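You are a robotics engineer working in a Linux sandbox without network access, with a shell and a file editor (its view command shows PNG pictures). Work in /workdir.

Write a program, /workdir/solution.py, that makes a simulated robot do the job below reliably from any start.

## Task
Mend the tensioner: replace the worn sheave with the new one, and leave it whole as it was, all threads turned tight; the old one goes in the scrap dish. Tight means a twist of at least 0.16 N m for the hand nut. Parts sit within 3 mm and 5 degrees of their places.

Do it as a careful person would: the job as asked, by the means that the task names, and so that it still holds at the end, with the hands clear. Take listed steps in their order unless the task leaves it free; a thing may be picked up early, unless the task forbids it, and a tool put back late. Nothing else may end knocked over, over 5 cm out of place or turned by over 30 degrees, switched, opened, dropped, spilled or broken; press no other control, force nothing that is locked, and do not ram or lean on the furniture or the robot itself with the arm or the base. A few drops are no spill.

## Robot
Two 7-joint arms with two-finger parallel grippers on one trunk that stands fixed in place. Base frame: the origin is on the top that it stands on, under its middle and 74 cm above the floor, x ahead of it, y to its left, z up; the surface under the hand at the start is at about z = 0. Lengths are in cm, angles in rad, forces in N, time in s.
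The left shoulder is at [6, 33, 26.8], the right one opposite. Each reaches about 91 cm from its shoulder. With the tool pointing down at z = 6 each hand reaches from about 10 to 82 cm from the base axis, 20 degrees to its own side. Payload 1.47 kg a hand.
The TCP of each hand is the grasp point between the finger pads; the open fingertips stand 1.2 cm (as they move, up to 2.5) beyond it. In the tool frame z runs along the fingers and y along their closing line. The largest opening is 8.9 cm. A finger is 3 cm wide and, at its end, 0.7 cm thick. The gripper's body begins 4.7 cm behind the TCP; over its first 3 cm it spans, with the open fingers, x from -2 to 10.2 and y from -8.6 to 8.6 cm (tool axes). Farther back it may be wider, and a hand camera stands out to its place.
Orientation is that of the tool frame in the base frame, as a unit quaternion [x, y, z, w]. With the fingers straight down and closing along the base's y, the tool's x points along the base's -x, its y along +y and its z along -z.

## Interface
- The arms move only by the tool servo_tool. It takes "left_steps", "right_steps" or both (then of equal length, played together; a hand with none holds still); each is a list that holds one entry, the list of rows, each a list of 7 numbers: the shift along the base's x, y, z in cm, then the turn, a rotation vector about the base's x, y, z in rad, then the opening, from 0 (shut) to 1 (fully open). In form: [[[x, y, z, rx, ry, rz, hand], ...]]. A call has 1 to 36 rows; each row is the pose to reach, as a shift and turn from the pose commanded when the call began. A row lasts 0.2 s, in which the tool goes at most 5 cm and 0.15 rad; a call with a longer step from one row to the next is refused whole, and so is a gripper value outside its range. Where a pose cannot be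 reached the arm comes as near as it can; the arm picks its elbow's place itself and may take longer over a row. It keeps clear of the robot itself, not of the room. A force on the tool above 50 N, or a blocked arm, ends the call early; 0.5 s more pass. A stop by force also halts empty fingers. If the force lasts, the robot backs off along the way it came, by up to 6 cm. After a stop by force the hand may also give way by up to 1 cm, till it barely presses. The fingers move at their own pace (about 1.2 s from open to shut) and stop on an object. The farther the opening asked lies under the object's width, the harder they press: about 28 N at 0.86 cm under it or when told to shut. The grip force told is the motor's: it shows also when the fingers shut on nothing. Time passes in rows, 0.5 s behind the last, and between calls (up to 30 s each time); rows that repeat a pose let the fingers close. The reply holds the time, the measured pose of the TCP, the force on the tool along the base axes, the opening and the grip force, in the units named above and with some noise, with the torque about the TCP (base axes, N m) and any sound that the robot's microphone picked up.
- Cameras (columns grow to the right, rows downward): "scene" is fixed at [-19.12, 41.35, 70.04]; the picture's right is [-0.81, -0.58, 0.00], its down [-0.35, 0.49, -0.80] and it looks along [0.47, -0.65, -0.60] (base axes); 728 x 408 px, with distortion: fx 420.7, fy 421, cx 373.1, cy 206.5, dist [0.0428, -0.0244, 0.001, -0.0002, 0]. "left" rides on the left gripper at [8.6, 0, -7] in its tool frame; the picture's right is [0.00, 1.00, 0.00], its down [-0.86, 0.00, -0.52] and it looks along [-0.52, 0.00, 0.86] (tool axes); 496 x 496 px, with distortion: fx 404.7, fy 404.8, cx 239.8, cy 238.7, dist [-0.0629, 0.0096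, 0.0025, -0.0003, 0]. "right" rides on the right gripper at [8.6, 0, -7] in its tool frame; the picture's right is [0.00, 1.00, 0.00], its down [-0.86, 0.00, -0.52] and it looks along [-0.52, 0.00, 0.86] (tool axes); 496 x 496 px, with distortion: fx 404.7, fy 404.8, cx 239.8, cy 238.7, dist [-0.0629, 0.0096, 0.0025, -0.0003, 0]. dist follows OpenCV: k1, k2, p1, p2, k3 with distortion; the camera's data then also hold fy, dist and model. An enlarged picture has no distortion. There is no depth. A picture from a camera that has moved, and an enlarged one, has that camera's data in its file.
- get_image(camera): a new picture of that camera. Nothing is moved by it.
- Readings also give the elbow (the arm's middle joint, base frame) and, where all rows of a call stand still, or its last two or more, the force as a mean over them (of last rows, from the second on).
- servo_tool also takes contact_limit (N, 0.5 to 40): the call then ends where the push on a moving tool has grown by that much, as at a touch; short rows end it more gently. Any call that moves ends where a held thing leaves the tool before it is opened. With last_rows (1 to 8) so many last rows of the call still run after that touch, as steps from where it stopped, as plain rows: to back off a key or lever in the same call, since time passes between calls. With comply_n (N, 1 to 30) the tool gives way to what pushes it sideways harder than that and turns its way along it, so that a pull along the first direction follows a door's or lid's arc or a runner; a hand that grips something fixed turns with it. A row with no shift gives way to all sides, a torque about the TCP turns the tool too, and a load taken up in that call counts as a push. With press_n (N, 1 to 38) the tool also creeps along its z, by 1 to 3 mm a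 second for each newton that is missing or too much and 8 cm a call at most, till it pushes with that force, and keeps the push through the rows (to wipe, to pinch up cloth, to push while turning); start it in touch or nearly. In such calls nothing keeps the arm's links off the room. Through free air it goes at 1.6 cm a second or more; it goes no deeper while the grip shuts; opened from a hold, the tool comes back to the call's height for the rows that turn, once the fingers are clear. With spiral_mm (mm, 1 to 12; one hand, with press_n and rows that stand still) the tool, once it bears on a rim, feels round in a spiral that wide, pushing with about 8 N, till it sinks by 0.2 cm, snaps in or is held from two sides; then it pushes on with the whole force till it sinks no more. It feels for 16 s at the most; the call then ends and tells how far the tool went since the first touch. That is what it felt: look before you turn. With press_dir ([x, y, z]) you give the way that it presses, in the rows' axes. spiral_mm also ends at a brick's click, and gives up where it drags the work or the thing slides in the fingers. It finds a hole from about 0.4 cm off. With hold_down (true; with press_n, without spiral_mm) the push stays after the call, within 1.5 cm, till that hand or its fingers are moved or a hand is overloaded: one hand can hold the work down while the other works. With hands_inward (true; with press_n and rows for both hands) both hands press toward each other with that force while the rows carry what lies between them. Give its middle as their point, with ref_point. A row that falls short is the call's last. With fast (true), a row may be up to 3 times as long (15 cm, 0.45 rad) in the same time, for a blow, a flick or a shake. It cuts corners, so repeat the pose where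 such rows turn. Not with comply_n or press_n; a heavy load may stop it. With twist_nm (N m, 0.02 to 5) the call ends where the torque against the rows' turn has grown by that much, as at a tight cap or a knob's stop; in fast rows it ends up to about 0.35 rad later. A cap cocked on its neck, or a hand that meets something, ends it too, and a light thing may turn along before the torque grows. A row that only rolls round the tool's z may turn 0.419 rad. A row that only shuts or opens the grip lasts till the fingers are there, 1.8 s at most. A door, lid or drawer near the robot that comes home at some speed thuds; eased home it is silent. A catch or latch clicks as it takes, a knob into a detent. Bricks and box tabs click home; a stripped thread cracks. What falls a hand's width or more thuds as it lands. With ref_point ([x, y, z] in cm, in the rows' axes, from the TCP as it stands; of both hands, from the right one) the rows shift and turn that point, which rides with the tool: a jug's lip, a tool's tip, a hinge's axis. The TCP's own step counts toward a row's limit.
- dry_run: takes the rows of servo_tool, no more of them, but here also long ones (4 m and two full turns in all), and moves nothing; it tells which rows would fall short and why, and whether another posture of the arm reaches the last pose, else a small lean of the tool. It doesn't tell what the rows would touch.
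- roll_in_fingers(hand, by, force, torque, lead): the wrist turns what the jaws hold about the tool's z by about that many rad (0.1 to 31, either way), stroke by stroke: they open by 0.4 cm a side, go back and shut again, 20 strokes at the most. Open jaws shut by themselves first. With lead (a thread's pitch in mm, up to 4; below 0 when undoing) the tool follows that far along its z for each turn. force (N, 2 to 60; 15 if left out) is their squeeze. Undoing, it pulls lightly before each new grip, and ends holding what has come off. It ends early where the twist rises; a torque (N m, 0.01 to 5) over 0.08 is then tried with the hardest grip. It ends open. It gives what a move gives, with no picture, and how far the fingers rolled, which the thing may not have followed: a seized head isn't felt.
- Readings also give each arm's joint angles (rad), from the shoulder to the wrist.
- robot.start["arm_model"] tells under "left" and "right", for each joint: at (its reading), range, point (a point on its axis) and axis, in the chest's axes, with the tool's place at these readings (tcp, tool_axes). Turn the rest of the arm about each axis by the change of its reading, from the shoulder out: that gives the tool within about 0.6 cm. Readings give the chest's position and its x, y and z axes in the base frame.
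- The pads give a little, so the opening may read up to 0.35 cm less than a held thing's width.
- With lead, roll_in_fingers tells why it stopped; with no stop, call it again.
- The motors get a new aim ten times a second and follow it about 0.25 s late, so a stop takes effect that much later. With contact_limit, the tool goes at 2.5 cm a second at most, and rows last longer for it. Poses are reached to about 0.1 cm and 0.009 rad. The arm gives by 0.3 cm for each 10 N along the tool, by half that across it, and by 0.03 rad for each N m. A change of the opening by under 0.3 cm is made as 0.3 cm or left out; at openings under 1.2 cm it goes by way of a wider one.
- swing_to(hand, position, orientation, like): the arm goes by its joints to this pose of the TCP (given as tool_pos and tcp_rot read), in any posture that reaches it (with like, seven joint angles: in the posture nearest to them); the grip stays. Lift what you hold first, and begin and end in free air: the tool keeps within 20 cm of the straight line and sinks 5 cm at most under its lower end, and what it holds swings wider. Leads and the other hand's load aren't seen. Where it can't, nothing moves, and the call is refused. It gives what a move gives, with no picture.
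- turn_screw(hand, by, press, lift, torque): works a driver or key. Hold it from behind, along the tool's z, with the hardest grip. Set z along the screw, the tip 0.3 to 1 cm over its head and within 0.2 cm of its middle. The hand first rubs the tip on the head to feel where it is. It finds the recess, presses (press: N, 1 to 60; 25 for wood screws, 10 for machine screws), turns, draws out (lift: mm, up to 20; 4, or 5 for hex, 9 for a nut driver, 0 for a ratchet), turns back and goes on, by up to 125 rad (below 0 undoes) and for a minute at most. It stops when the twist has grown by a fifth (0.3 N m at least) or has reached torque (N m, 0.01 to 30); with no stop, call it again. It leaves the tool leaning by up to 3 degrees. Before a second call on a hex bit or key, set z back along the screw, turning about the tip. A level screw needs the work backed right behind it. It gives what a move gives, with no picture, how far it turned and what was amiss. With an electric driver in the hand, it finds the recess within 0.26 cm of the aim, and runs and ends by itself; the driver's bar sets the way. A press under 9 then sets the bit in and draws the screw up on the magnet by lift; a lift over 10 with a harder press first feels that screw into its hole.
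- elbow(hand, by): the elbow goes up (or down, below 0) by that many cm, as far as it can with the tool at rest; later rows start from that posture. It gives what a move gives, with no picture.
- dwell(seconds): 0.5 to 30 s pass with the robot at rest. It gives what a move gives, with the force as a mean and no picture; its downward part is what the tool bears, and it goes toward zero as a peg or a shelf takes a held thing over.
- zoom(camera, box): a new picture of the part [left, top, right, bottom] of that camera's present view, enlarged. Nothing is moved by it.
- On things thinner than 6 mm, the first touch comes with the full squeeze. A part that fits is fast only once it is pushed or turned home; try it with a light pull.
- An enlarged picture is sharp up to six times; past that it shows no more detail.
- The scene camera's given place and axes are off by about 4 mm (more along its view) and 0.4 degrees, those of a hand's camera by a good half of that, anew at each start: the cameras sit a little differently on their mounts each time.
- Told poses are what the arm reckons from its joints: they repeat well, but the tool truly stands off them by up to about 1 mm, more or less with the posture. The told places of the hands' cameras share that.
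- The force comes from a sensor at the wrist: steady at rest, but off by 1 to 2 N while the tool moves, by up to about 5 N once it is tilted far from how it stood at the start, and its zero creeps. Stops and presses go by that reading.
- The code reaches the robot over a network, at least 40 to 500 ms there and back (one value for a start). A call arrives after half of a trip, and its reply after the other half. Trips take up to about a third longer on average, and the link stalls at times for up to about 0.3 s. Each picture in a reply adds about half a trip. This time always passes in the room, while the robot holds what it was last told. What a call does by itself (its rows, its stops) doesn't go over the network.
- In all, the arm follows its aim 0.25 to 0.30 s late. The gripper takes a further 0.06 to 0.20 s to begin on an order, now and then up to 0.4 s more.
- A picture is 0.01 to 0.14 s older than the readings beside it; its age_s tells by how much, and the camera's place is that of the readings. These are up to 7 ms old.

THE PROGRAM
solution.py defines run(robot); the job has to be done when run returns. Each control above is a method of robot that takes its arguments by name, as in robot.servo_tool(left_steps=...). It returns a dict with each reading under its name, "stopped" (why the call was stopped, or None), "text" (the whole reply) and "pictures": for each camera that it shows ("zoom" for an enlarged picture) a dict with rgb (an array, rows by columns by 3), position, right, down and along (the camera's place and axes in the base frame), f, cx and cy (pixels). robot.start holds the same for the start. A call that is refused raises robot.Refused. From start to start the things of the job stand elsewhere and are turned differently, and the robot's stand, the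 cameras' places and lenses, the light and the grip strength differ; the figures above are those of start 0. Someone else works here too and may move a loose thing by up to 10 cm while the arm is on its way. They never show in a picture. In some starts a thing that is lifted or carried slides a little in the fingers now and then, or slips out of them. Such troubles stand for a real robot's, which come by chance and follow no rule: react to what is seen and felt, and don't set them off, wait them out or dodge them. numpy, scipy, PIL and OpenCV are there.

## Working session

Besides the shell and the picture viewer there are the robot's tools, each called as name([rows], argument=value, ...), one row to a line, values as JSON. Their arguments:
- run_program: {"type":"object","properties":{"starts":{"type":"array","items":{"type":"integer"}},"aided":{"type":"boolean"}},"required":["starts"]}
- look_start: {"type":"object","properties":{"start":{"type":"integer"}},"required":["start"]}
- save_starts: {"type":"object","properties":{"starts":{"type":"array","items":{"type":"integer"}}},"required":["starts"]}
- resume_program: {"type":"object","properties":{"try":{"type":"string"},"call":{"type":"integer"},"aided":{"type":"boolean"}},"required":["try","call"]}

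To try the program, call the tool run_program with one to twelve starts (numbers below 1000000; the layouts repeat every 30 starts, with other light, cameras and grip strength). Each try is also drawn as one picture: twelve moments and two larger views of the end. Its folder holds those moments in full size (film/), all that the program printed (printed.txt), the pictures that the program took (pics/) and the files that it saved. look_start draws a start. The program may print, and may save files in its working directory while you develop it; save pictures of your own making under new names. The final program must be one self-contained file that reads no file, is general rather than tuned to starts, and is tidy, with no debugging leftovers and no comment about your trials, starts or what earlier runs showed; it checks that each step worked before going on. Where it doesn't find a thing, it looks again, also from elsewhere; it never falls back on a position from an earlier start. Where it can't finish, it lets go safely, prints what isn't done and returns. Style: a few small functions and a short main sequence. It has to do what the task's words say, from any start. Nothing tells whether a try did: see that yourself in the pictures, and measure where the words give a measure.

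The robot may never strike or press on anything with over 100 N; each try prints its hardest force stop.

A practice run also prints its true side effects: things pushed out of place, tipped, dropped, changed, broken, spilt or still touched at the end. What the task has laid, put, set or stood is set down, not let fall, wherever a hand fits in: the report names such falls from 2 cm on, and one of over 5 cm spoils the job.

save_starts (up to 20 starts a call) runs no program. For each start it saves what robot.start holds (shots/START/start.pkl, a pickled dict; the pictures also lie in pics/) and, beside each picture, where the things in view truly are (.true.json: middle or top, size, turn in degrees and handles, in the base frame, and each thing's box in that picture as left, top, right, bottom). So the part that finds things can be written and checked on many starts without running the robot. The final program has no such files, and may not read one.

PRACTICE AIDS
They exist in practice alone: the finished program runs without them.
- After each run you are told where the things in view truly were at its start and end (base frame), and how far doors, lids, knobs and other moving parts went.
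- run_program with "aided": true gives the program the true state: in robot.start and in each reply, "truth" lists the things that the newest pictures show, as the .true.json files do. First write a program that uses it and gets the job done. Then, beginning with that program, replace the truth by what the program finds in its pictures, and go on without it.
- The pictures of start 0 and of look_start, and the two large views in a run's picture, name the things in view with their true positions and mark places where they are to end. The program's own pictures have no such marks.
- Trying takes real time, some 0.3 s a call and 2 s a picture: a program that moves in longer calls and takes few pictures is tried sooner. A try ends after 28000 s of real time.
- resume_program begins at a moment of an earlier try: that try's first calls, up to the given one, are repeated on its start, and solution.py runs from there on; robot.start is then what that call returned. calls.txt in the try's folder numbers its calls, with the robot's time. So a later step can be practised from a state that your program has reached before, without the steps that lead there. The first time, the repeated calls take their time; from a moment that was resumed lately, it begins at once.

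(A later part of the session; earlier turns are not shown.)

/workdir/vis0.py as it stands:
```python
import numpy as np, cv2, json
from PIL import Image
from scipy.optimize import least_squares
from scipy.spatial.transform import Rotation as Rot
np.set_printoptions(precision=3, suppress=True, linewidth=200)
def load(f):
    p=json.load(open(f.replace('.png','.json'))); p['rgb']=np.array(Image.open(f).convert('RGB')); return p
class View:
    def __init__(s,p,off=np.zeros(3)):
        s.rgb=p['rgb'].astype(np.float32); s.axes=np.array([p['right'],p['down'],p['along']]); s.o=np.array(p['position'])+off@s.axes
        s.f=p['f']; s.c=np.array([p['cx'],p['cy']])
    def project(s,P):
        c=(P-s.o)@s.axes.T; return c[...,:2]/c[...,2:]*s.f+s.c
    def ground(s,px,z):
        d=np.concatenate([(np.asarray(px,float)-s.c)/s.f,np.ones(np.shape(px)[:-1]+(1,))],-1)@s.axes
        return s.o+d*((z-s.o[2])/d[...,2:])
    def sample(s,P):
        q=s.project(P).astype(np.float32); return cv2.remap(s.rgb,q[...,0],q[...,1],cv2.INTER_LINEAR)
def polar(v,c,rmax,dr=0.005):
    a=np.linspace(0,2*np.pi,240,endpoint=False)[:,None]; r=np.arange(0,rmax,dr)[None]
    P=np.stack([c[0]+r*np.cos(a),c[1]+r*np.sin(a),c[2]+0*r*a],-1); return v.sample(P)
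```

```bash
cd /workdir && cut -c1-200 runs/021_start5/log.txt | head -230
```

```text
[36 58s 156r] worker left -0.49 1.42 2.0 2.7
[36 58s 156r] worker right -1.08 0.25 2.19 1.45
[36 58s 156r] travel right [ 35.  -33.   42.5] 0.0 [12.11  8.76  5.34  1.84 -1.71] [ 0.67 -0.24 -0.05  1.65 -0.02  1.74  0.02]
[38 63s 169r] travel left [55.   2.  26.5] -2.0 [-1.11 -0.27  1.81  3.85  3.03] [ 0.76 -0.41 -0.36  1.76 -0.14  1.76  0.15]
[42 71s 191r] measure cap [55.22  1.86 14.5   0.    0.    0.  ] 1.0 off [ 0.22 -0.14  0.  ]
[44 76s 203r] measure cap [55.22  2.17 14.5   0.    0.    0.  ] 1.0 off [0.22 0.17 0.  ]
[46 81s 215r] measure cap [54.9  2.1 14.5  0.   0.   0. ] 1.0 off [-0.1  0.1  0. ]
[46 81s 215r] calibrate [55.11  2.04 -0.02  0.2 ] [-0.02 -0.    0.01  0.02  0.01 -0.02]
[46 81s 215r] travel left [55.11  2.04 18.5 ] -0.49 [3.15 4.99 7.17 5.17 2.97] [ 1.37  0.64 -1.09  1.56  0.59  1.3   1.65]
[49 88s 231r] measure cap [55.11  2.01 14.5   0.    0.    0.  ] 1.0 off [ 0.   -0.02  0.  ]
[50 91s 237r] grasp [-0.02  0.04 -0.02] [-0.2  0.2  0.1] None
[51 92s 242r] shut 1.6 [-0.07  0.01  0.  ] [-1.8 -0.2  0.3]
[52]   >> heard: pop
[53 98s 265r] lifted [55.16  2.06 16.2 ] [ 0.1  0.1 -0.3] 1.6
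[53 98s 265r] spot cap [39.   4.5  0. ] -0.49 2.51
[53 98s 265r] travel left [39.   4.5 18.5] -0.49 [3.13 5.3  8.32 6.67 4.42] [ 1.07  0.48 -0.63  1.61  0.3   1.16 -0.68]
[57 109s 306r] laid [ 0.04 -0.02  0.19] [0.  0.  0.3] 1.6 stopped in row 24 (left hand): the force on the tool changed by as muc
[59 112s 313r] travel left [55.11  2.04 18.5 ] -0.49 [3.13 5.01 7.17 5.17 2.97] [ 1.31  0.22 -0.59  2.36  0.21  0.61 -0.65]
[63 118s 327r] measure nut [55.14  1.95 13.    0.    0.    0.  ] 0.73 off [ 0.04 -0.08  0.  ]
[64 121s 334r] grasp [0.02 0.02 0.09] [-0.1  0.2  0.2] None
[65 123s 345r] shut 3.36 [-0.04 -0.02  0.12] [-2.1 -0.5  0.6]
[66 125s 363r] stroke 2.8 [55.02  2.06 13.03] [-4.7  1.7  0.7] [-0.01  0.05 -0.04] 1.87
[70 135s 399r] stroke 4.61 [55.05  1.94 13.08] [-1.3  0.6  0.2] [-0.01  0.08 -0.03] 1.87
[74 145s 430r] stroke 4.6 [55.06  1.98 13.23] [-3.6  1.3  0.7] [-0.07 -0.03 -0.03] 1.88
[78 154s 459r] stroke 4.6 [55.06  1.95 13.26] [-4.4  2.4  1.5] [-0.04 -0.04 -0.03] 1.88
[82 165s 489r] stroke 4.6 [55.06  1.95 13.35] [-5.7  2.7  1.7] [-0.03 -0.13 -0.02] 1.87
[86 176s 515r] stroke 4.6 [55.05  1.96 13.45] [-3.2  3.   1.7] [-0.03  0.   -0.03] 1.88
[90 186s 537r] stroke 4.6 [55.06  1.95 13.56] [-3.8  2.5  1.3] [-0.03 -0.09 -0.02] 1.88
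[94 196s 562r] stroke 4.6 [55.06  1.96 13.62] [-4.6  2.6  2.1] [-0.03 -0.01 -0.02] 1.88
[98 207s 587r] stroke 4.6 [55.08  1.96 13.77] [-1.7  0.1 -0.2] [-0.04  0.02  0.01] 1.89
[102 214s 603r] stroke 1.23 [55.07  2.07 13.7 ] [-2.1  2.8  1.5] [ 0.05 -0.01  0.01] -1.23
[106]   >> fingers rolled: -3.84 | strokes: 2 | stopped: it has come off its thread and is still held
[106 228s 631r] unscrew [55.04  2.02 14.44] 3.36
[107 230s 637r] lifted [55.02  2.06 16.19] [ 0.2  0.1 -0.1] 3.36
[107 230s 637r] spot nut [54.  19.5  0. ] -0.49 2.48
[107 230s 638r] travel left [54.  19.5 18.5] -0.49 [3.15 6.51 7.19 5.46 3.25] [ 1.41  0.72 -1.16  1.58  0.67  1.29  2.94]
[111 247s 687r] laid [ 0.02 -0.02 -0.29] [-0.2  0.2  0.5] 3.36 stopped in row 28 (left hand): the force on the tool changed by as muc
[113 250s 692r] travel left [55.01 -0.76 18.5 ] -1.0 [0.63 3.33 5.89 3.92 1.77] [ 0.9   0.44 -0.64  2.11  0.4   0.71 -0.77]
[117 256s 705r] measure link [55.13 -0.75 12.1   0.    0.   -1.56] 0.58 off [0.12 0.01 0.  ]
[119 261s 712r] grasp [ 0.   -0.01  0.02] [-0.1  0.2  0. ] None
[120 262s 718r] shut 2.79 [-0.01 -0.01  0.02] [-0.2  0.   0.3]
[121 266s 733r] lifted [55.11 -0.74 16.16] [ 0.2  0.  -0.7] 2.79
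[121 266s 733r] spot link [42. 15.  0.] -0.49 2.45
[121 266s 733r] travel left [42.  15.  18.5] -0.49 [2.77 4.7  7.72 5.69 3.48] [ 0.99  0.5  -0.49  1.55  0.26  1.15 -1.12]
[125 277s 760r] laid [-0.01 -0.05  0.42] [-0.1  0.1  0.4] 2.79 stopped in row 23 (left hand): the force on the tool changed by as muc
[127 280s 767r] travel left [55.11  2.04 18.5 ] -0.49 [ 4.08  7.93 11.64 12.32 14.06] [ 1.08  0.11 -0.61  2.49  0.11  0.57 -0.57]
[131 285s 779r] measure sheave [55.08  1.97 10.3   0.    0.    0.  ] 0.47 off [-0.02 -0.07  0.  ]
[131 285s 779r] colour 1.66
[132 289s 786r] grasp [ 0.05  0.06 -0.  ] [0.4 0.  0.2] None
[133 290s 795r] shut 3.36 [ 0.02  0.04 -0.01] [-1.  -0.4  0.3]
[134 295s 817r] lifted [55.09  2.02 16.2 ] [ 0.2  0.  -0.4] 3.36
[134 295s 817r] spot sheave [39. -3.  0.] -0.49 2.18
[134 295s 817r] travel left [39.  -3.  18.5] -0.49 [2.82 2.82 3.05 4.83 8.14] [ 1.12  0.15 -0.62  2.14  0.93  0.49 -1.28]
[138 307s 853r] laid [ 0.03  0.   -0.02] [0.2 0.1 0.7] 3.36 stopped in row 26 (left hand): the force on the tool changed by as muc
[140 310s 861r] travel left [55.11  2.04 18.5 ] -0.49 [3.8  4.56 5.16 6.46 9.26] [ 1.41  0.24 -0.6   2.41  1.71  0.4  -2.05]
[144 316s 876r] measure spacer [55.07  1.98  9.4   0.    0.    0.  ] 0.64 off [-0.03 -0.06  0.  ]
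[145 319s 883r] grasp [-0.07 -0.1   0.04] [0.3 0.  0.3] None
[146 320s 893r] shut 2.2 [-0.03 -0.07  0.05] [1.  0.7 0.4]
[147 326s 913r] lifted [55.03  1.94 16.14] [ 0.3 -0.1 -0.1] 2.2
[147 326s 913r] spot spacer [ 22.5 -16.5   0. ] -0.49 1.8
[147 326s 913r] travel left [ 22.5 -16.5  30.5] -0.49 [-3.5 -2.2 -0.8  3.2  7.2] [ 1.15  0.18 -0.65  2.15  0.97  0.48 -1.32]
[150]   >> heard: thud | stopped in row 13 (left hand): the held thing left the tool; the commanded pose is now the measured one
[150 335s 940r] RETRY the spacer slipped out of the fingers [ 22.49 -16.54   7.04]
[153 342s 956r] travel left [ 22.5 -16.5  42.5] 0.0 [ 2.41 -0.44 -3.4  -6.47 -9.62] [ 1.64 -0.09 -0.44  2.37  0.74  0.41 -1.17]
[174 382s 1061r] find spacer [ 22.5 -19.    0. ]
[174 382s 1061r] suits left [ 22.5 -19.    0. ] 4.98 3.63
[174 382s 1061r] travel left [ 22.5 -19.   26.5] -0.4 [-2.19 -1.36  0.86  3.51  7.06] [ 1.45  0.3  -0.29  1.02  0.09  1.83 -0.05]
[177 389s 1076r] measure spacer [ 22.38 -19.26   0.     0.     0.     0.  ] 0.76 off [-0.12 -0.26  0.  ]
[178 393s 1086r] grasp [ 0.02  0.06 -0.06] [0.  0.1 0.3] None
[179 394s 1091r] shut 2.2 [ 0.02  0.05 -0.05] [0.  0.  0.5]
[179 394s 1091r] spot spacer [ 22.5 -16.5   0. ] -0.49 1.8
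[181 402s 1122r] laid [-0.04 -0.03 -0.01] [-0.1 -0.2  0.6] 2.2 stopped in row 25 (left hand): the force on the tool changed by as muc
[183 405s 1131r] travel left [55.11  2.04 30.5 ] -0.49 [-3.5 -2.2 -0.8  3.2  7.2] [ 1.52  0.32 -0.28  2.29  1.65  0.36 -2.01]
[187 414s 1160r] measure sheave [55.09  1.98  7.6   0.    0.    0.  ] 0.44 off [-0.02 -0.06  0.  ]
[189 416s 1168r] measure sheave [55.1   1.99  7.6   0.    0.    0.  ] 0.44 off [-0.01 -0.04  0.  ]
[189 416s 1168r] travel left [55.11  2.04 18.5 ] -0.74 [ 6.58 10.27 11.26 11.96 13.75] [ 1.12  0.28 -0.52  2.19  1.23  0.24 -1.29]
[193 422s 1185r] measure sheave [55.1  2.   7.6  0.   0.   0. ] 0.47 off [-0.   -0.04  0.  ]
[193 422s 1185r] colour 1.65
[194 425s 1193r] grasp [-0.02 -0.04  0.07] [-0.4 -0.3  0. ] None
[195 427s 1202r] shut 3.36 [-0.02 -0.03  0.06] [-0.3 -0.1  0. ]
[196 433s 1234r] lifted [55.09  1.93 16.23] [-0.1  0.  -0.4] 3.36
[196 433s 1234r] spot sheave [48.  25.5  0. ] 0.31 1.62
[196 433s 1234r] travel left [48.  25.5 30.5] 0.31 [-2.38 -1.88  0.48  3.45  7.33] [ 1.05  0.21 -0.64  2.05  0.97  0.72 -1.54]
[200 448s 1290r] laid [0.02 0.03 0.3 ] [ 0.   0.  -0.5] 3.36 stopped in row 23 (left hand): the force on the tool changed by as muc
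[202 451s 1297r] travel left [55.11  2.04 26.5 ] -0.49 [-1.04 -0.38  1.71  4.33  7.83] [-0.45  0.05  0.55  2.57 -2.08  0.17  2.26]
[206 459s 1317r] measure spacer [55.09  2.01  6.7   0.    0.    0.  ] 0.59 off [-0.02 -0.03  0.  ]
[207 462s 1324r] grasp [-0.07 -0.04 -0.03] [-0.2  0.   0.1] None
[208 464s 1331r] shut 2.17 [-0.04 -0.01 -0.02] [-0.1  0.   0.2]
[209 471s 1358r] lifted [55.    1.97 16.2 ] [-0.2  0.1 -0.3] 2.17
[209 471s 1358r] spot spacer [33.  9.  0.] -1.29 1.72
[209 471s 1358r] travel left [33.   9.  18.5] -1.29 [ 3.8   7.8   9.59 10.95 12.41] [ 1.04  0.17 -0.55  2.15  0.97  0.48 -1.32]
[213 484s 1412r] laid [-0.05 -0.07 -0.04] [0.3 0.1 0.5] 2.17 stopped in row 27 (left hand): the force on the tool changed by as muc
[215 487s 1419r] travel left [55.11  2.04 18.5 ] -0.49 [ 3.8   7.8   9.75 11.07 12.51] [ 1.25  0.07 -0.81  2.6   1.03  0.81 -2.44]
[219 494s 1436r] measure sheave [55.09  1.99  4.9   0.    0.    0.  ] 0.49 off [-0.01 -0.04  0.  ]
[219 494s 1436r] colour 0.81
[220 497s 1444r] grasp [-0.03 -0.03 -0.08] [ 0.1 -0.1  0. ] None
[221 499s 1452r] shut 3.36 [-0.03 -0.03 -0.05] [0.  0.2 0.3]
[223 508s 1488r] lifted [55.1   1.92 16.25] [-0.1 -0.1 -0.6] 3.36
[223 508s 1488r] suits left [20.   1.   0.4] 4.05 3.46
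[223 508s 1488r] travel left [20.   1.  18.5] -1.2 [2.41 2.41 2.42 4.41 7.88] [ 1.09  0.15 -0.59  2.15  0.92  0.48 -1.27]
[227 521s 1528r] laid [-0.03 -0.06 -0.05] [0.2 0.1 0.5] 3.36 stopped in row 26 (left hand): the force on the tool changed by as muc
[231 526s 1541r] in dish 42.0 46.75
[231 526s 1541r] suits left [62.5 15.   0. ] 3.75 3.02
[231 526s 1541r] travel left [62.5 15.  18.5] -0.4 [3.86 4.11 4.12 5.62 8.67] [ 1.3  -0.46 -0.46  2.65  0.53  0.91 -1.81]
[235 534s 1559r] measure sheave [62.46 14.48  0.    0.    0.    0.  ] 0.49 off [-0.04 -0.52  0.  ]
[236 538s 1565r] grasp [-0.02 -0.01 -0.  ] [0.  0.  0.2] None
[237 540s 1569r] shut 3.4 [-0.01  0.01 -0.  ] [0.  0.4 0.2]
[237 540s 1569r] travel left [55.09  1.99 18.5 ] -0.49 [ 3.8   7.8  11.6  12.28 14.03] [ 0.79  0.58 -0.49  2.04  1.72  0.41 -1.85]
[241 545s 1587r] measure sheave [55.16  2.16 16.16  0.01  0.    0.  ] 0.83 off [ 0.03  0.04 -0.37]
[244 560s 1635r] lower [55.11  1.93  4.52] [-0.3  0.1  0.4] stopped in row 22 (left hand): the force on the tool changed by as muc
[246 563s 1642r] suits left [32.95  8.93  0.  ] 2.9 2.61
[246 563s 1642r] travel left [32.95  8.93 18.5 ] -1.2 [ 3.8   7.71  8.96 10.35 11.84] [ 0.99  0.33 -0.48  2.14  1.32  0.44 -1.64]
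[250 570s 1656r] measure spacer [32.99  8.94  0.    0.    0.    0.  ] 0.64 off [0.04 0.01 0.  ]
[251 574s 1663r] grasp [-0.01  0.01  0.01] [-0.2  0.1 -0.1] None
[252 576s 1668r] shut 2.17 [0.01 0.02 0.02] [0.1 0.3 0.3]
[252 576s 1668r] travel left [55.09  1.99 18.5 ] -0.49 [ 3.8   7.8   9.22 10.57 12.03] [ 1.25  0.18 -0.79  2.61  1.24  0.8  -2.53]
[256 582s 1689r] measure spacer [55.46  1.22 14.25  0.    0.    0.  ] 0.69 off [ 0.37 -0.84 -2.34]
[256 582s 1689r] RETRY the spacer has slid in the fingers [55.08  2.06 16.76]
[257 584s 1695r] spot spacer [61.5 15.   0. ] -0.49 2.57
[257 584s 1695r] travel left [61.5 15.  18.5] -0.49 [ 3.8   7.8   9.88 12.37 15.32] [ 1.05  0.12 -0.56  2.15  0.86  0.49 -1.23]
[260 594s 1725r] laid [0.09 0.07 0.04] [-0.1  0.2  0.2] 2.17 stopped in row 25 (left hand): the force on the tool changed by as muc
[262 597s 1732r] suits left [61.59 15.07  0.  ] 3.11 2.45
[264 599s 1737r] measure spacer [61.63 14.99  0.    0.    0.    0.  ] 0.61 off [ 0.04 -0.07  0.  ]
[265 603s 1745r] grasp [ 0.1  -0.02  0.01] [-0.3  0.1 -0.1] None
[266 604s 1751r] shut 2.2 [ 0.08 -0.01  0.01] [-0.3  0.3  0. ]
[266 604s 1751r] travel left [55.09  1.99 18.5 ] -0.49 [ 3.8   7.8  11.6  12.28 14.03] [ 0.77  0.58 -0.48  2.05  1.75  0.42 -1.9 ]
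[270 610s 1773r] measure spacer [55.5   1.22 14.25  0.    0.    0.  ] 0.74 off [ 0.38 -0.82 -2.28]
[270 610s 1773r] RETRY the spacer has slid in the fingers [55.12  2.04 16.69]
[271 612s 1782r] spot spacer [61.5 15.   0. ] -0.49 2.57
[271 612s 1782r] travel left [61.5 15.  18.5] -0.49 [ 3.8   7.8   9.88 12.37 15.32] [ 1.1   0.13 -0.6   2.14  0.87  0.5  -1.23]
[274 622s 1822r] laid [ 0.01 -0.01 -0.04] [-0.1  0.1 -0.1] 2.2 stopped in row 26 (left hand): the force on the tool changed by as muc
[276 625s 1830r] suits left [61.51 14.99  0.  ] 3.05 2.45
[278 627s 1835r] measure spacer [61.47 15.08  0.    0.    0.    0.  ] 0.53 off [-0.05  0.09  0.  ]
[279 631s 1842r] grasp [0.05 0.01 0.03] [-0.2  0.1 -0.2] None
[280 632s 1845r] shut 2.2 [0.04 0.01 0.05] [-0.1  0.1  0.1]
[280 632s 1845r] travel left [55.09  1.99 18.5 ] -0.49 [ 3.8   7.8  11.6  12.28 14.03] [ 0.75  0.57 -0.46  2.06  1.74  0.41 -1.9 ]
[284 638s 1868r] measure spacer [55.51  1.22 14.2   0.    0.    0.  ] 0.68 off [ 0.35 -0.87 -2.4 ]
[284 638s 1868r] RETRY the spacer has slid in the fingers [55.16  2.09 16.8 ]
[285 640s 1877r] spot spacer [61.5 15.   0. ] -0.49 2.57
[285 640s 1877r] travel left [61.5 15.  18.5] -0.49 [ 3.8   7.8   9.88 12.37 15.32] [ 1.08  0.12 -0.58  2.14  0.86  0.49 -1.23]
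[288 650s 1927r] laid [-0.04 -0.05 -0.01] [0.1 0.1 0.5] 2.2 stopped in row 27 (left hand): the force on the tool changed by as muc
[290 653s 1937r] suits left [61.46 14.95  0.  ] 3.01 2.41
[292 655s 1944r] measure spacer [61.42 14.98  0.    0.    0.    0.  ] 0.53 off [-0.03  0.03  0.  ]
[293 659s 1955r] grasp [ 0.01 -0.01 -0.06] [ 0.   0.3 -0.1] None
[294 660s 1962r] shut 2.2 [0.01 0.   0.07] [-0.2  0.3  0. ]
[294 660s 1962r] travel left [55.09  1.99 18.5 ] -0.49 [ 3.8   7.8  11.6  12.28 14.03] [ 0.74  0.56 -0.44  2.06  1.73  0.39 -1.9 ]
[298 666s 1986r] measure spacer [55.51  1.22 14.24  0.    0.    0.  ] 0.69 off [ 0.41 -0.82 -2.31]
[298 666s 1986r] RETRY the spacer has slid in the fingers [55.1   2.04 16.77]
[299 668s 1995r] spot spacer [61.5 15.   0. ] -0.49 2.57
[299 668s 1995r] travel left [61.5 15.  18.5] -0.49 [ 3.8   7.8   9.88 12.37 15.33] [ 1.05  0.12 -0.56  2.14  0.87  0.49 -1.24]
[302 678s 2035r] laid [0.01 0.01 0.  ] [-0.3 -0.2  0. ] 2.2 stopped in row 26 (left hand): the force on the tool changed by as muc
[304 681s 2044r] suits left [61.51 15.01  0.  ] 3.06 2.46
[306 683s 2050r] measure spacer [61.52 15.06  0.    0.    0.    0.  ] 0.58 off [0.01 0.05 0.  ]
[307 687s 2061r] grasp [ 0.01 -0.04 -0.  ] [-0.1  0.  -0.1] None
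[308 688s 2067r] shut 2.17 [-0.01 -0.03 -0.01] [-0.1  0.   0. ]
[308 688s 2067r] travel left [55.09  1.99 18.5 ] -0.49 [ 3.8   7.8  11.6  12.28 14.03] [ 0.74  0.57 -0.44  2.06  1.74  0.41 -1.91]
[312 694s 2096r] measure spacer [55.49  1.19 14.18  0.    0.    0.  ] 0.7 off [ 0.45 -0.85 -2.31]
[312 694s 2096r] RETRY the spacer has slid in the fingers [55.04  2.04 16.63]
[313 696s 2104r] spot spacer [61.5 15.   0. ] -0.49 2.57
[313 696s 2104r] travel left [61.5 15.  18.5] -0.49 [ 3.8   7.8   9.88 12.37 15.33] [ 1.07  0.12 -0.58  2.14  0.85  0.5  -1.22]
[316 706s 2148r] laid [-0.02 -0.04 -0.04] [-0.1  0.2  0.2] 2.17 stopped in row 26 (left hand): the force on the tool changed by as muc
[318 709s 2157r] suits left [61.48 14.96  0.  ] 3.02 2.42
[320 711s 2163r] measure spacer [61.48 15.    0.    0.    0.    0.  ] 0.56 off [0.   0.04 0.  ]
[321 715s 2173r] grasp [-0.    0.04  0.02] [-0.4  0.2 -0.2] None
[322 716s 2178r] shut 2.17 [0.   0.01 0.03] [-0.2  0.1  0. ]
[322 716s 2178r] travel left [55.09  1.99 18.5 ] -0.49 [ 3.8   7.8  11.6  12.28 14.03] [ 0.72  0.56 -0.43  2.06  1.74  0.4  -1.91]
[326 722s 2203r] measure spacer [55.52  1.18 14.24  0.    0.    0.  ] 0.7 off [ 0.42 -0.86 -2.36]
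[326 722s 2203r] RETRY the spacer has slid in the fingers [55.09  2.04 16.78]
[327 724s 2210r] spot spacer [61.5 15.   0. ] -0.49 2.57
[327 724s 2210r] travel left [61.5 15.  18.5] -0.49 [ 3.8   7.8   9.88 12.37 15.33] [ 1.05  0.13 -0.56  2.14  0.85  0.5  -1.22]
[330 734s 2258r] laid [ 0.07 -0.03  0.01] [-0.1  0.1  0.1] 2.17 stopped in row 26 (left hand): the force on the tool changed by as muc
[332 737s 2268r] suits left [61.57 14.97  0.  ] 3.04 2.44
[334 739s 2275r] measure spacer [61.56 14.97  0.    0.    0.    0.  ] 0.54 off [-0.01 -0.    0.  ]
[335 743s 2286r] grasp [ 0.07  0.04 -0.05] [ 0.   0.1 -0.2] None
[336 744s 2292r] shut 2.2 [ 0.08  0.04 -0.02] [0.  0.  0.1]
[336 744s 2292r] travel left [55.09  1.99 18.5 ] -0.49 [ 3.8   7.8  11.6  12.28 14.03] [ 0.71  0.56 -0.41  2.05  1.74  0.39 -1.92]
[340 750s 2319r] measure spacer [55.05  2.15 16.12  0.    0.    0.  ] 0.79 off [-0.07  0.03 -0.5 ]
[342 757s 2350r] lower [55.15  1.89 11.33] [ 0.   0.  -0.4] stopped in row 25 (left hand): the force on the tool changed by as muc
[343]   >> the left tool went since the first touch: [-0.08, 0.06, -5.14] | stopped in row 3 (left hand): it sank and bears again, or is held from two sides; the commanded pose is now the measured one
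[343 764s 2390r] spiral [55.12  1.93  6.22] [-0.2 -0.1  0.5]
[344 766s 2399r] lower [55.14  1.91  6.21] [-1.6  0.4  3.8] None
[346 769s 2416r] suits left [48.02 25.53  0.  ] 2.92 3.15
[346 769s 2416r] travel left [48.02 25.53 30.5 ] 0.2 [-2.91 -2.18  0.47  3.45  7.33] [ 0.92  0.3  -0.39  2.14  1.26  0.4  -1.6 ]
[350 778s 2445r] measure sheave [47.97 25.48  0.    0.    0.    0.  ] 0.47 off [-0.05 -0.06  0.  ]
[351 782s 2456r] grasp [-0.01 -0.02  0.01] [-0.2 -0.1 -0.1] None
[352 784s 2462r] shut 3.36 [-0.01 -0.02  0.02] [-0.6  0.3  0. ]
[352 784s 2462r] travel left [55.09  1.99 26.5 ] -0.49 [-1.41 -0.52  1.64  4.37  7.86] [-1.79 -0.62  1.92  2.79 -0.61 -0.62  1.04]
[356 792s 2501r] measure sheave [55.08  2.17 16.13  0.    0.    0.  ] 0.83 off [-0.04  0.1  -0.48]
[358 799s 2534r] lower [55.1   1.87 11.37] [-0.1 -0.2 -1.1] stopped in row 25 (left hand): the force on the tool changed by as muc
[359]   >> the left tool went since the first touch: [-0.08, 0.02, 0.0] | stopped in row 3 (left hand): it sank and bears again, or is held from two sides; the commanded pose is now the measured one
[359 811s 2633r] spiral [55.08  1.89  7.21] [0.  0.2 0.2]
[360 812s 2644r] lower [55.11  1.88  7.2 ] [-1.9  0.8  5.2] None
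[362 815s 2661r] suits left [ 22.46 -16.53   0.  ] 3.4 3.39
[362 815s 2661r] travel left [ 22.46 -16.53  30.5 ] -0.4 [-3.5 -2.2 -0.8  3.2  7.2] [ 1.02  0.27 -0.5   2.15  1.23  0.43 -1.57]
[366 825s 2689r] measure spacer [ 22.49 -16.54   0.     0.     0.     0.  ] 0.75 off [ 0.03 -0.02  0.  ]
[367 829s 2700r] grasp [ 0.    0.07 -0.07] [-0.5 -0.4  0. ] None
[368 830s 2706r] shut 2.2 [-0.05  0.   -0.03] [-0.5 -0.4 -0.2]
[368 830s 2706r] travel left [55.09  1.99 30.5 ] -0.49 [-3.5 -2.2 -0.8  3.2  7.2] [ 1.51  0.4  -0.24  2.25  1.93  0.31 -2.19]
[372 839s 2748r] measure spacer [55.48  1.18 15.87  0.    0.    0.  ] 0.75 off [ 0.44 -0.74 -0.65]
[372 839s 2748r] RETRY the spacer has slid in the fingers [55.04  1.93 16.65]
[373 841s 2756r] spot spacer [61.5 15.   0. ] -0.49 2.57
[373 841s 2756r] travel left [61.5 15.  18.5] -0.49 [ 3.8   7.8   9.88 12.37 15.07] [ 1.09  0.13 -0.59  2.14  0.86  0.5  -1.22]
[376 852s 2807r] laid [0.05 0.02 0.  ] [-0.4 -0.2  0.4] 2.2 stopped in row 26 (left hand): the force on the tool changed by as muc
[378 855s 2819r] suits left [61.55 15.02  0.  ] 3.07 2.48
[380 856s 2827r] measure spacer [61.59 15.03  0.    0.    0.    0.  ] 0.58 off [0.04 0.01 0.  ]
[381 860s 2839r] grasp [ 0.03 -0.02 -0.02] [-0.2 -0.4 -0.1] None
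[382 862s 2847r] shut 2.2 [ 0.02 -0.02 -0.03] [-0.4 -0.5 -0.3]
[382 862s 2847r] travel left [55.09  1.99 18.5 ] -0.49 [ 3.8   7.8  11.6  12.28 14.03] [ 0.75  0.57 -0.45  2.06  1.74  0.4  -1.9 ]
[386 867s 2880r] measure spacer [55.49  1.19 15.93  0.    0.    0.  ] 0.71 off [ 0.37 -0.78 -0.61]
[386 867s 2880r] RETRY the spacer has slid in the fingers [55.12  1.98 16.65]
[387 869s 2891r] spot spacer [61.5 15.   0. ] -0.49 2.57
[387 869s 2891r] travel left [61.5 15.  18.5] -0.49 [ 3.8   7.8   9.88 12.37 15.31] [ 1.08  0.12 -0.58  2.14  0.86  0.49 -1.22]
[390 880s 2948r] laid [ 0.02 -0.01  0.01] [-0.2 -0.6  0.2] 2.17 stopped in row 25 (left hand): the force on the tool changed by as muc
[392 883s 2961r] suits left [61.52 14.99  0.  ] 3.05 2.45
[394 884s 2968r] measure spacer [61.44 15.06  0.    0.    0.    0.  ] 0.53 off [-0.07  0.07  0.  ]
[395 888s 2981r] grasp [ 0.   -0.01  0.01] [-0.4 -0.5 -0.2] None
[396 889s 2988r] shut 2.17 [-0.01  0.    0.01] [-0.4 -0.4  0. ]
[396 889s 2988r] travel left [55.09  1.99 18.5 ] -0.49 [ 3.8   7.8  11.6  12.28 14.03] [ 0.73  0.56 -0.43  2.06  1.75  0.39 -1.91]
[400 894s 3023r] measure spacer [55.53  1.21 15.89  0.    0.    0.  ] 0.68 off [ 0.4  -0.82 -0.74]
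[400 894s 3023r] RETRY the spacer has slid in the fingers [55.13  2.03 16.79]
[401 896s 3034r] spot spacer [61.5 15.   0. ] -0.49 2.57
[401 896s 3034r] travel left [61.5 15.  18.5] -0.49 [ 3.8   7.8   9.88 12.37 15.35] [ 1.05  0.12 -0.56  2.14  0.86  0.5  -1.23]
[404 907s 3093r] laid [ 0.02 -0.02 -0.01] [-0.4  0.   0.1] 2.17 stopped in row 26 (left hand): the force on the tool changed by as muc
[406 910s 3103r] suits left [61.52 14.98  0.  ] 3.04 2.44
[408 912s 3112r] measure spacer [61.54 14.96  0.    0.    0.    0.  ] 0.55 off [ 0.02 -0.02  0.  ]
[409 916s 3122r] grasp [0.   0.03 0.02] [-0.5 -0.5 -0.1] None
[410 917s 3130r] shut 2.2 [0.   0.03 0.05] [-0.4 -0.4 -0.2]
[410 917s 3130r] travel left [55.09  1.99 18.5 ] -0.49 [ 3.8   7.8  11.6  12.28 14.03] [ 0.72  0.56 -0.41  2.06  1.72  0.39 -1.9 ]
[414 923s 3158r] measure spacer [55.52  1.21 15.96  0.    0.    0.  ] 0.71 off [ 0.37 -0.76 -0.68]
[414 923s 3158r] RETRY the spacer has slid in the fingers [55.14  1.97 16.83]
```

```bash
cd /workdir && python3 -c "
from PIL import Image
im=Image.open('runs/021_start5/fits.png'); print(im.size)
im.crop((0,260,1820,260*5)).save('tmp/a.png')"
```

```text
(1820, 1820)
```

View /workdir/tmp/a.png

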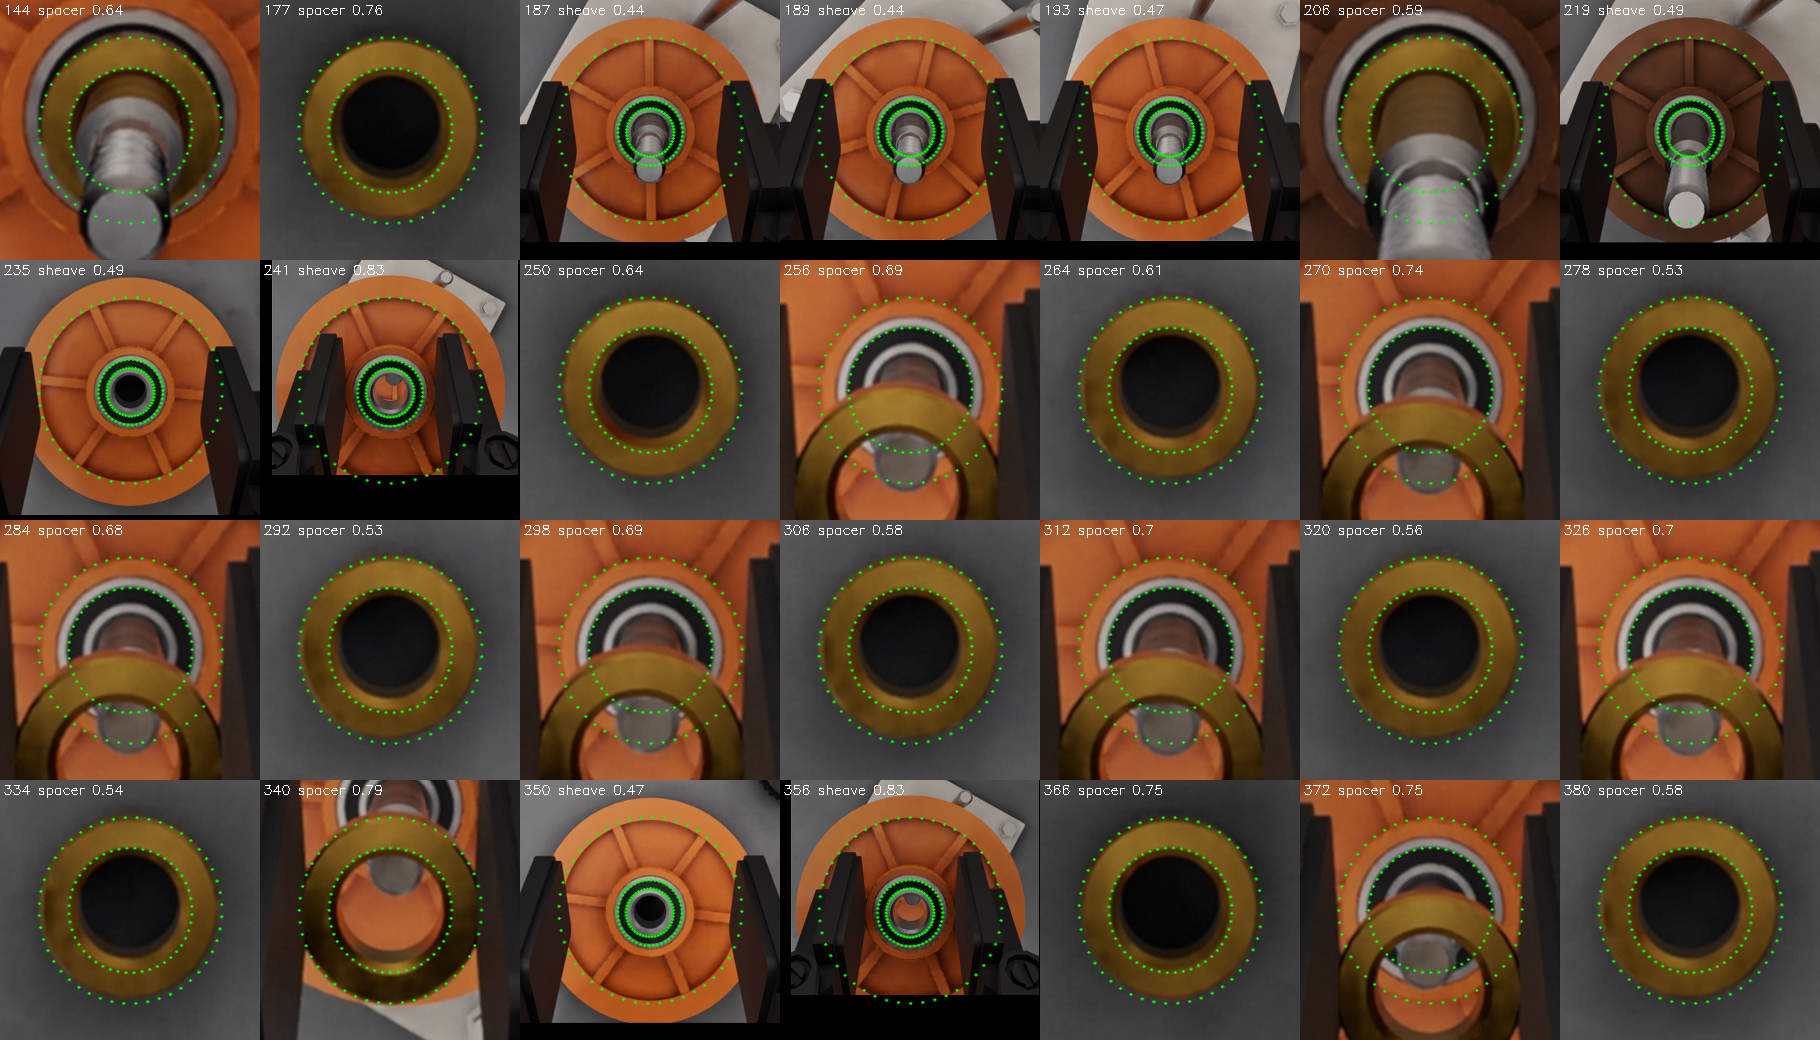

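View /workdir/runs/021_start0/film.png

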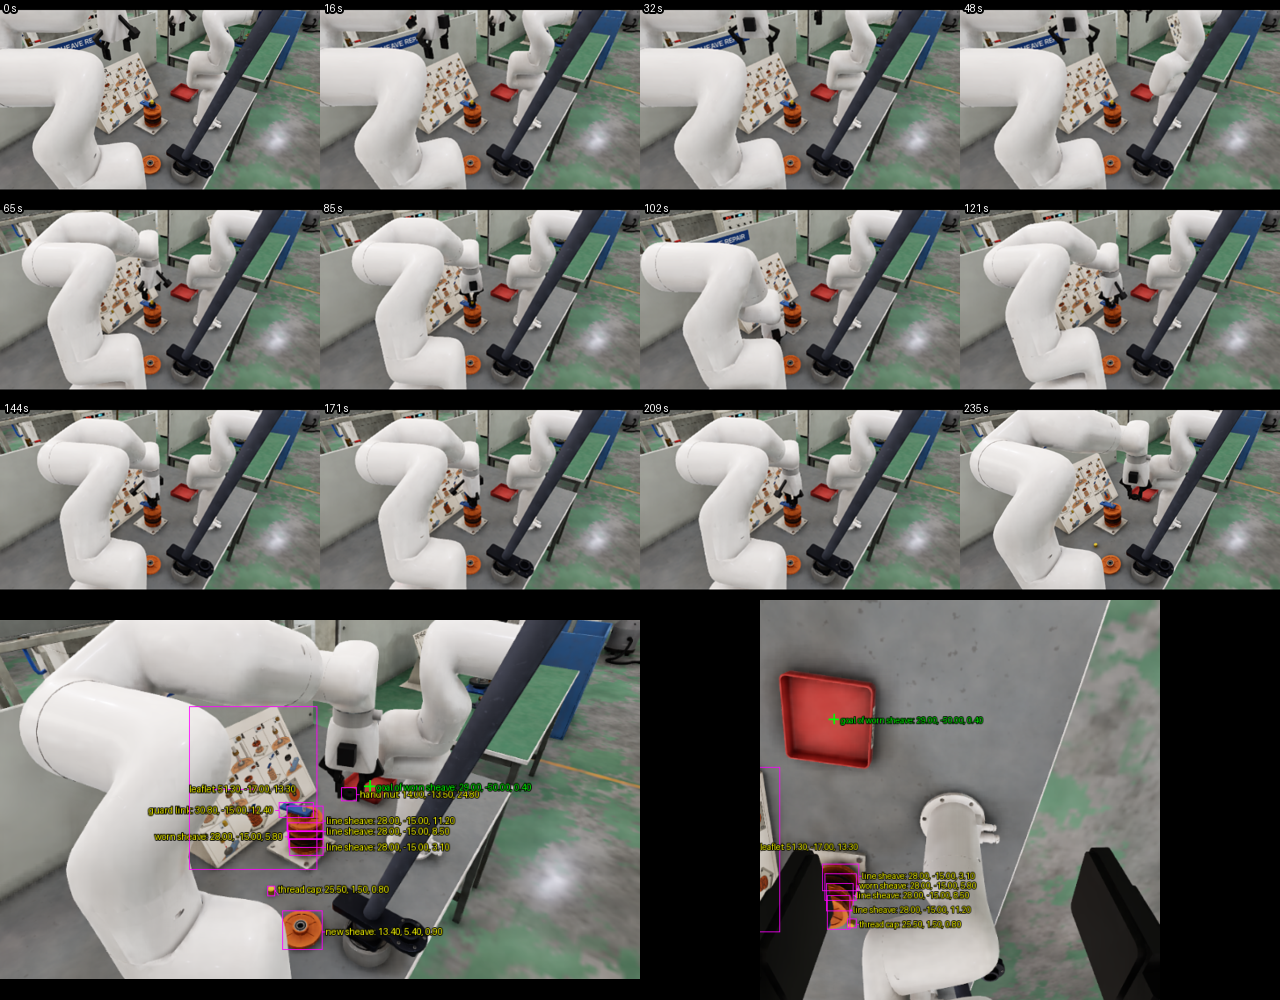

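```bash
cd /workdir && for r in runs/*/tape.pkl; do d=$(dirname $r); echo $d $(grep -c measure $d/log.txt); done; grep -m3 measure runs/015_start17/log.txt; grep  measure runs/020_start3/log.txt | head; cat off.py
```

```text
runs/014_start17 2
runs/015_start17 39
runs/021_start0 5
runs/021_start5 49
[47 74s] measure cap [ 28.03 -14.97  14.5    0.     0.     0.02] 1.0 off [-0.02 -0.01  0.  ]
[63 102s] measure nut [ 27.94 -14.87  13.     0.     0.     0.02] 0.75 off [-0.11  0.09  0.  ]
[85 352s] measure link [ 30.71 -15.    12.1    0.     0.     0.  ] 0.75 off [-0.14 -0.09  0.  ]
import glob, json, numpy as np
from vis0 import load
def truth(n):
    out={}
    for f in glob.glob(f'shots/{n%30}/pics/*.true.json'):
        for t in json.load(open(f))['things']:
            k=t['name']
            if k=='line sheave': k+=str(round(t['centre'][2]))
            out[k]=t
    return out
def pano(n):
    fs=sorted(glob.glob(f'runs/012_start{n}/pics/*zoom.png'))
    return [load(f) for f in fs]
STARTS=[0,1,3,4,5,6,7,9,12,13,14,22,25]
STARTS=[s for s in STARTS if glob.glob(f'runs/012_start{s}')]
```

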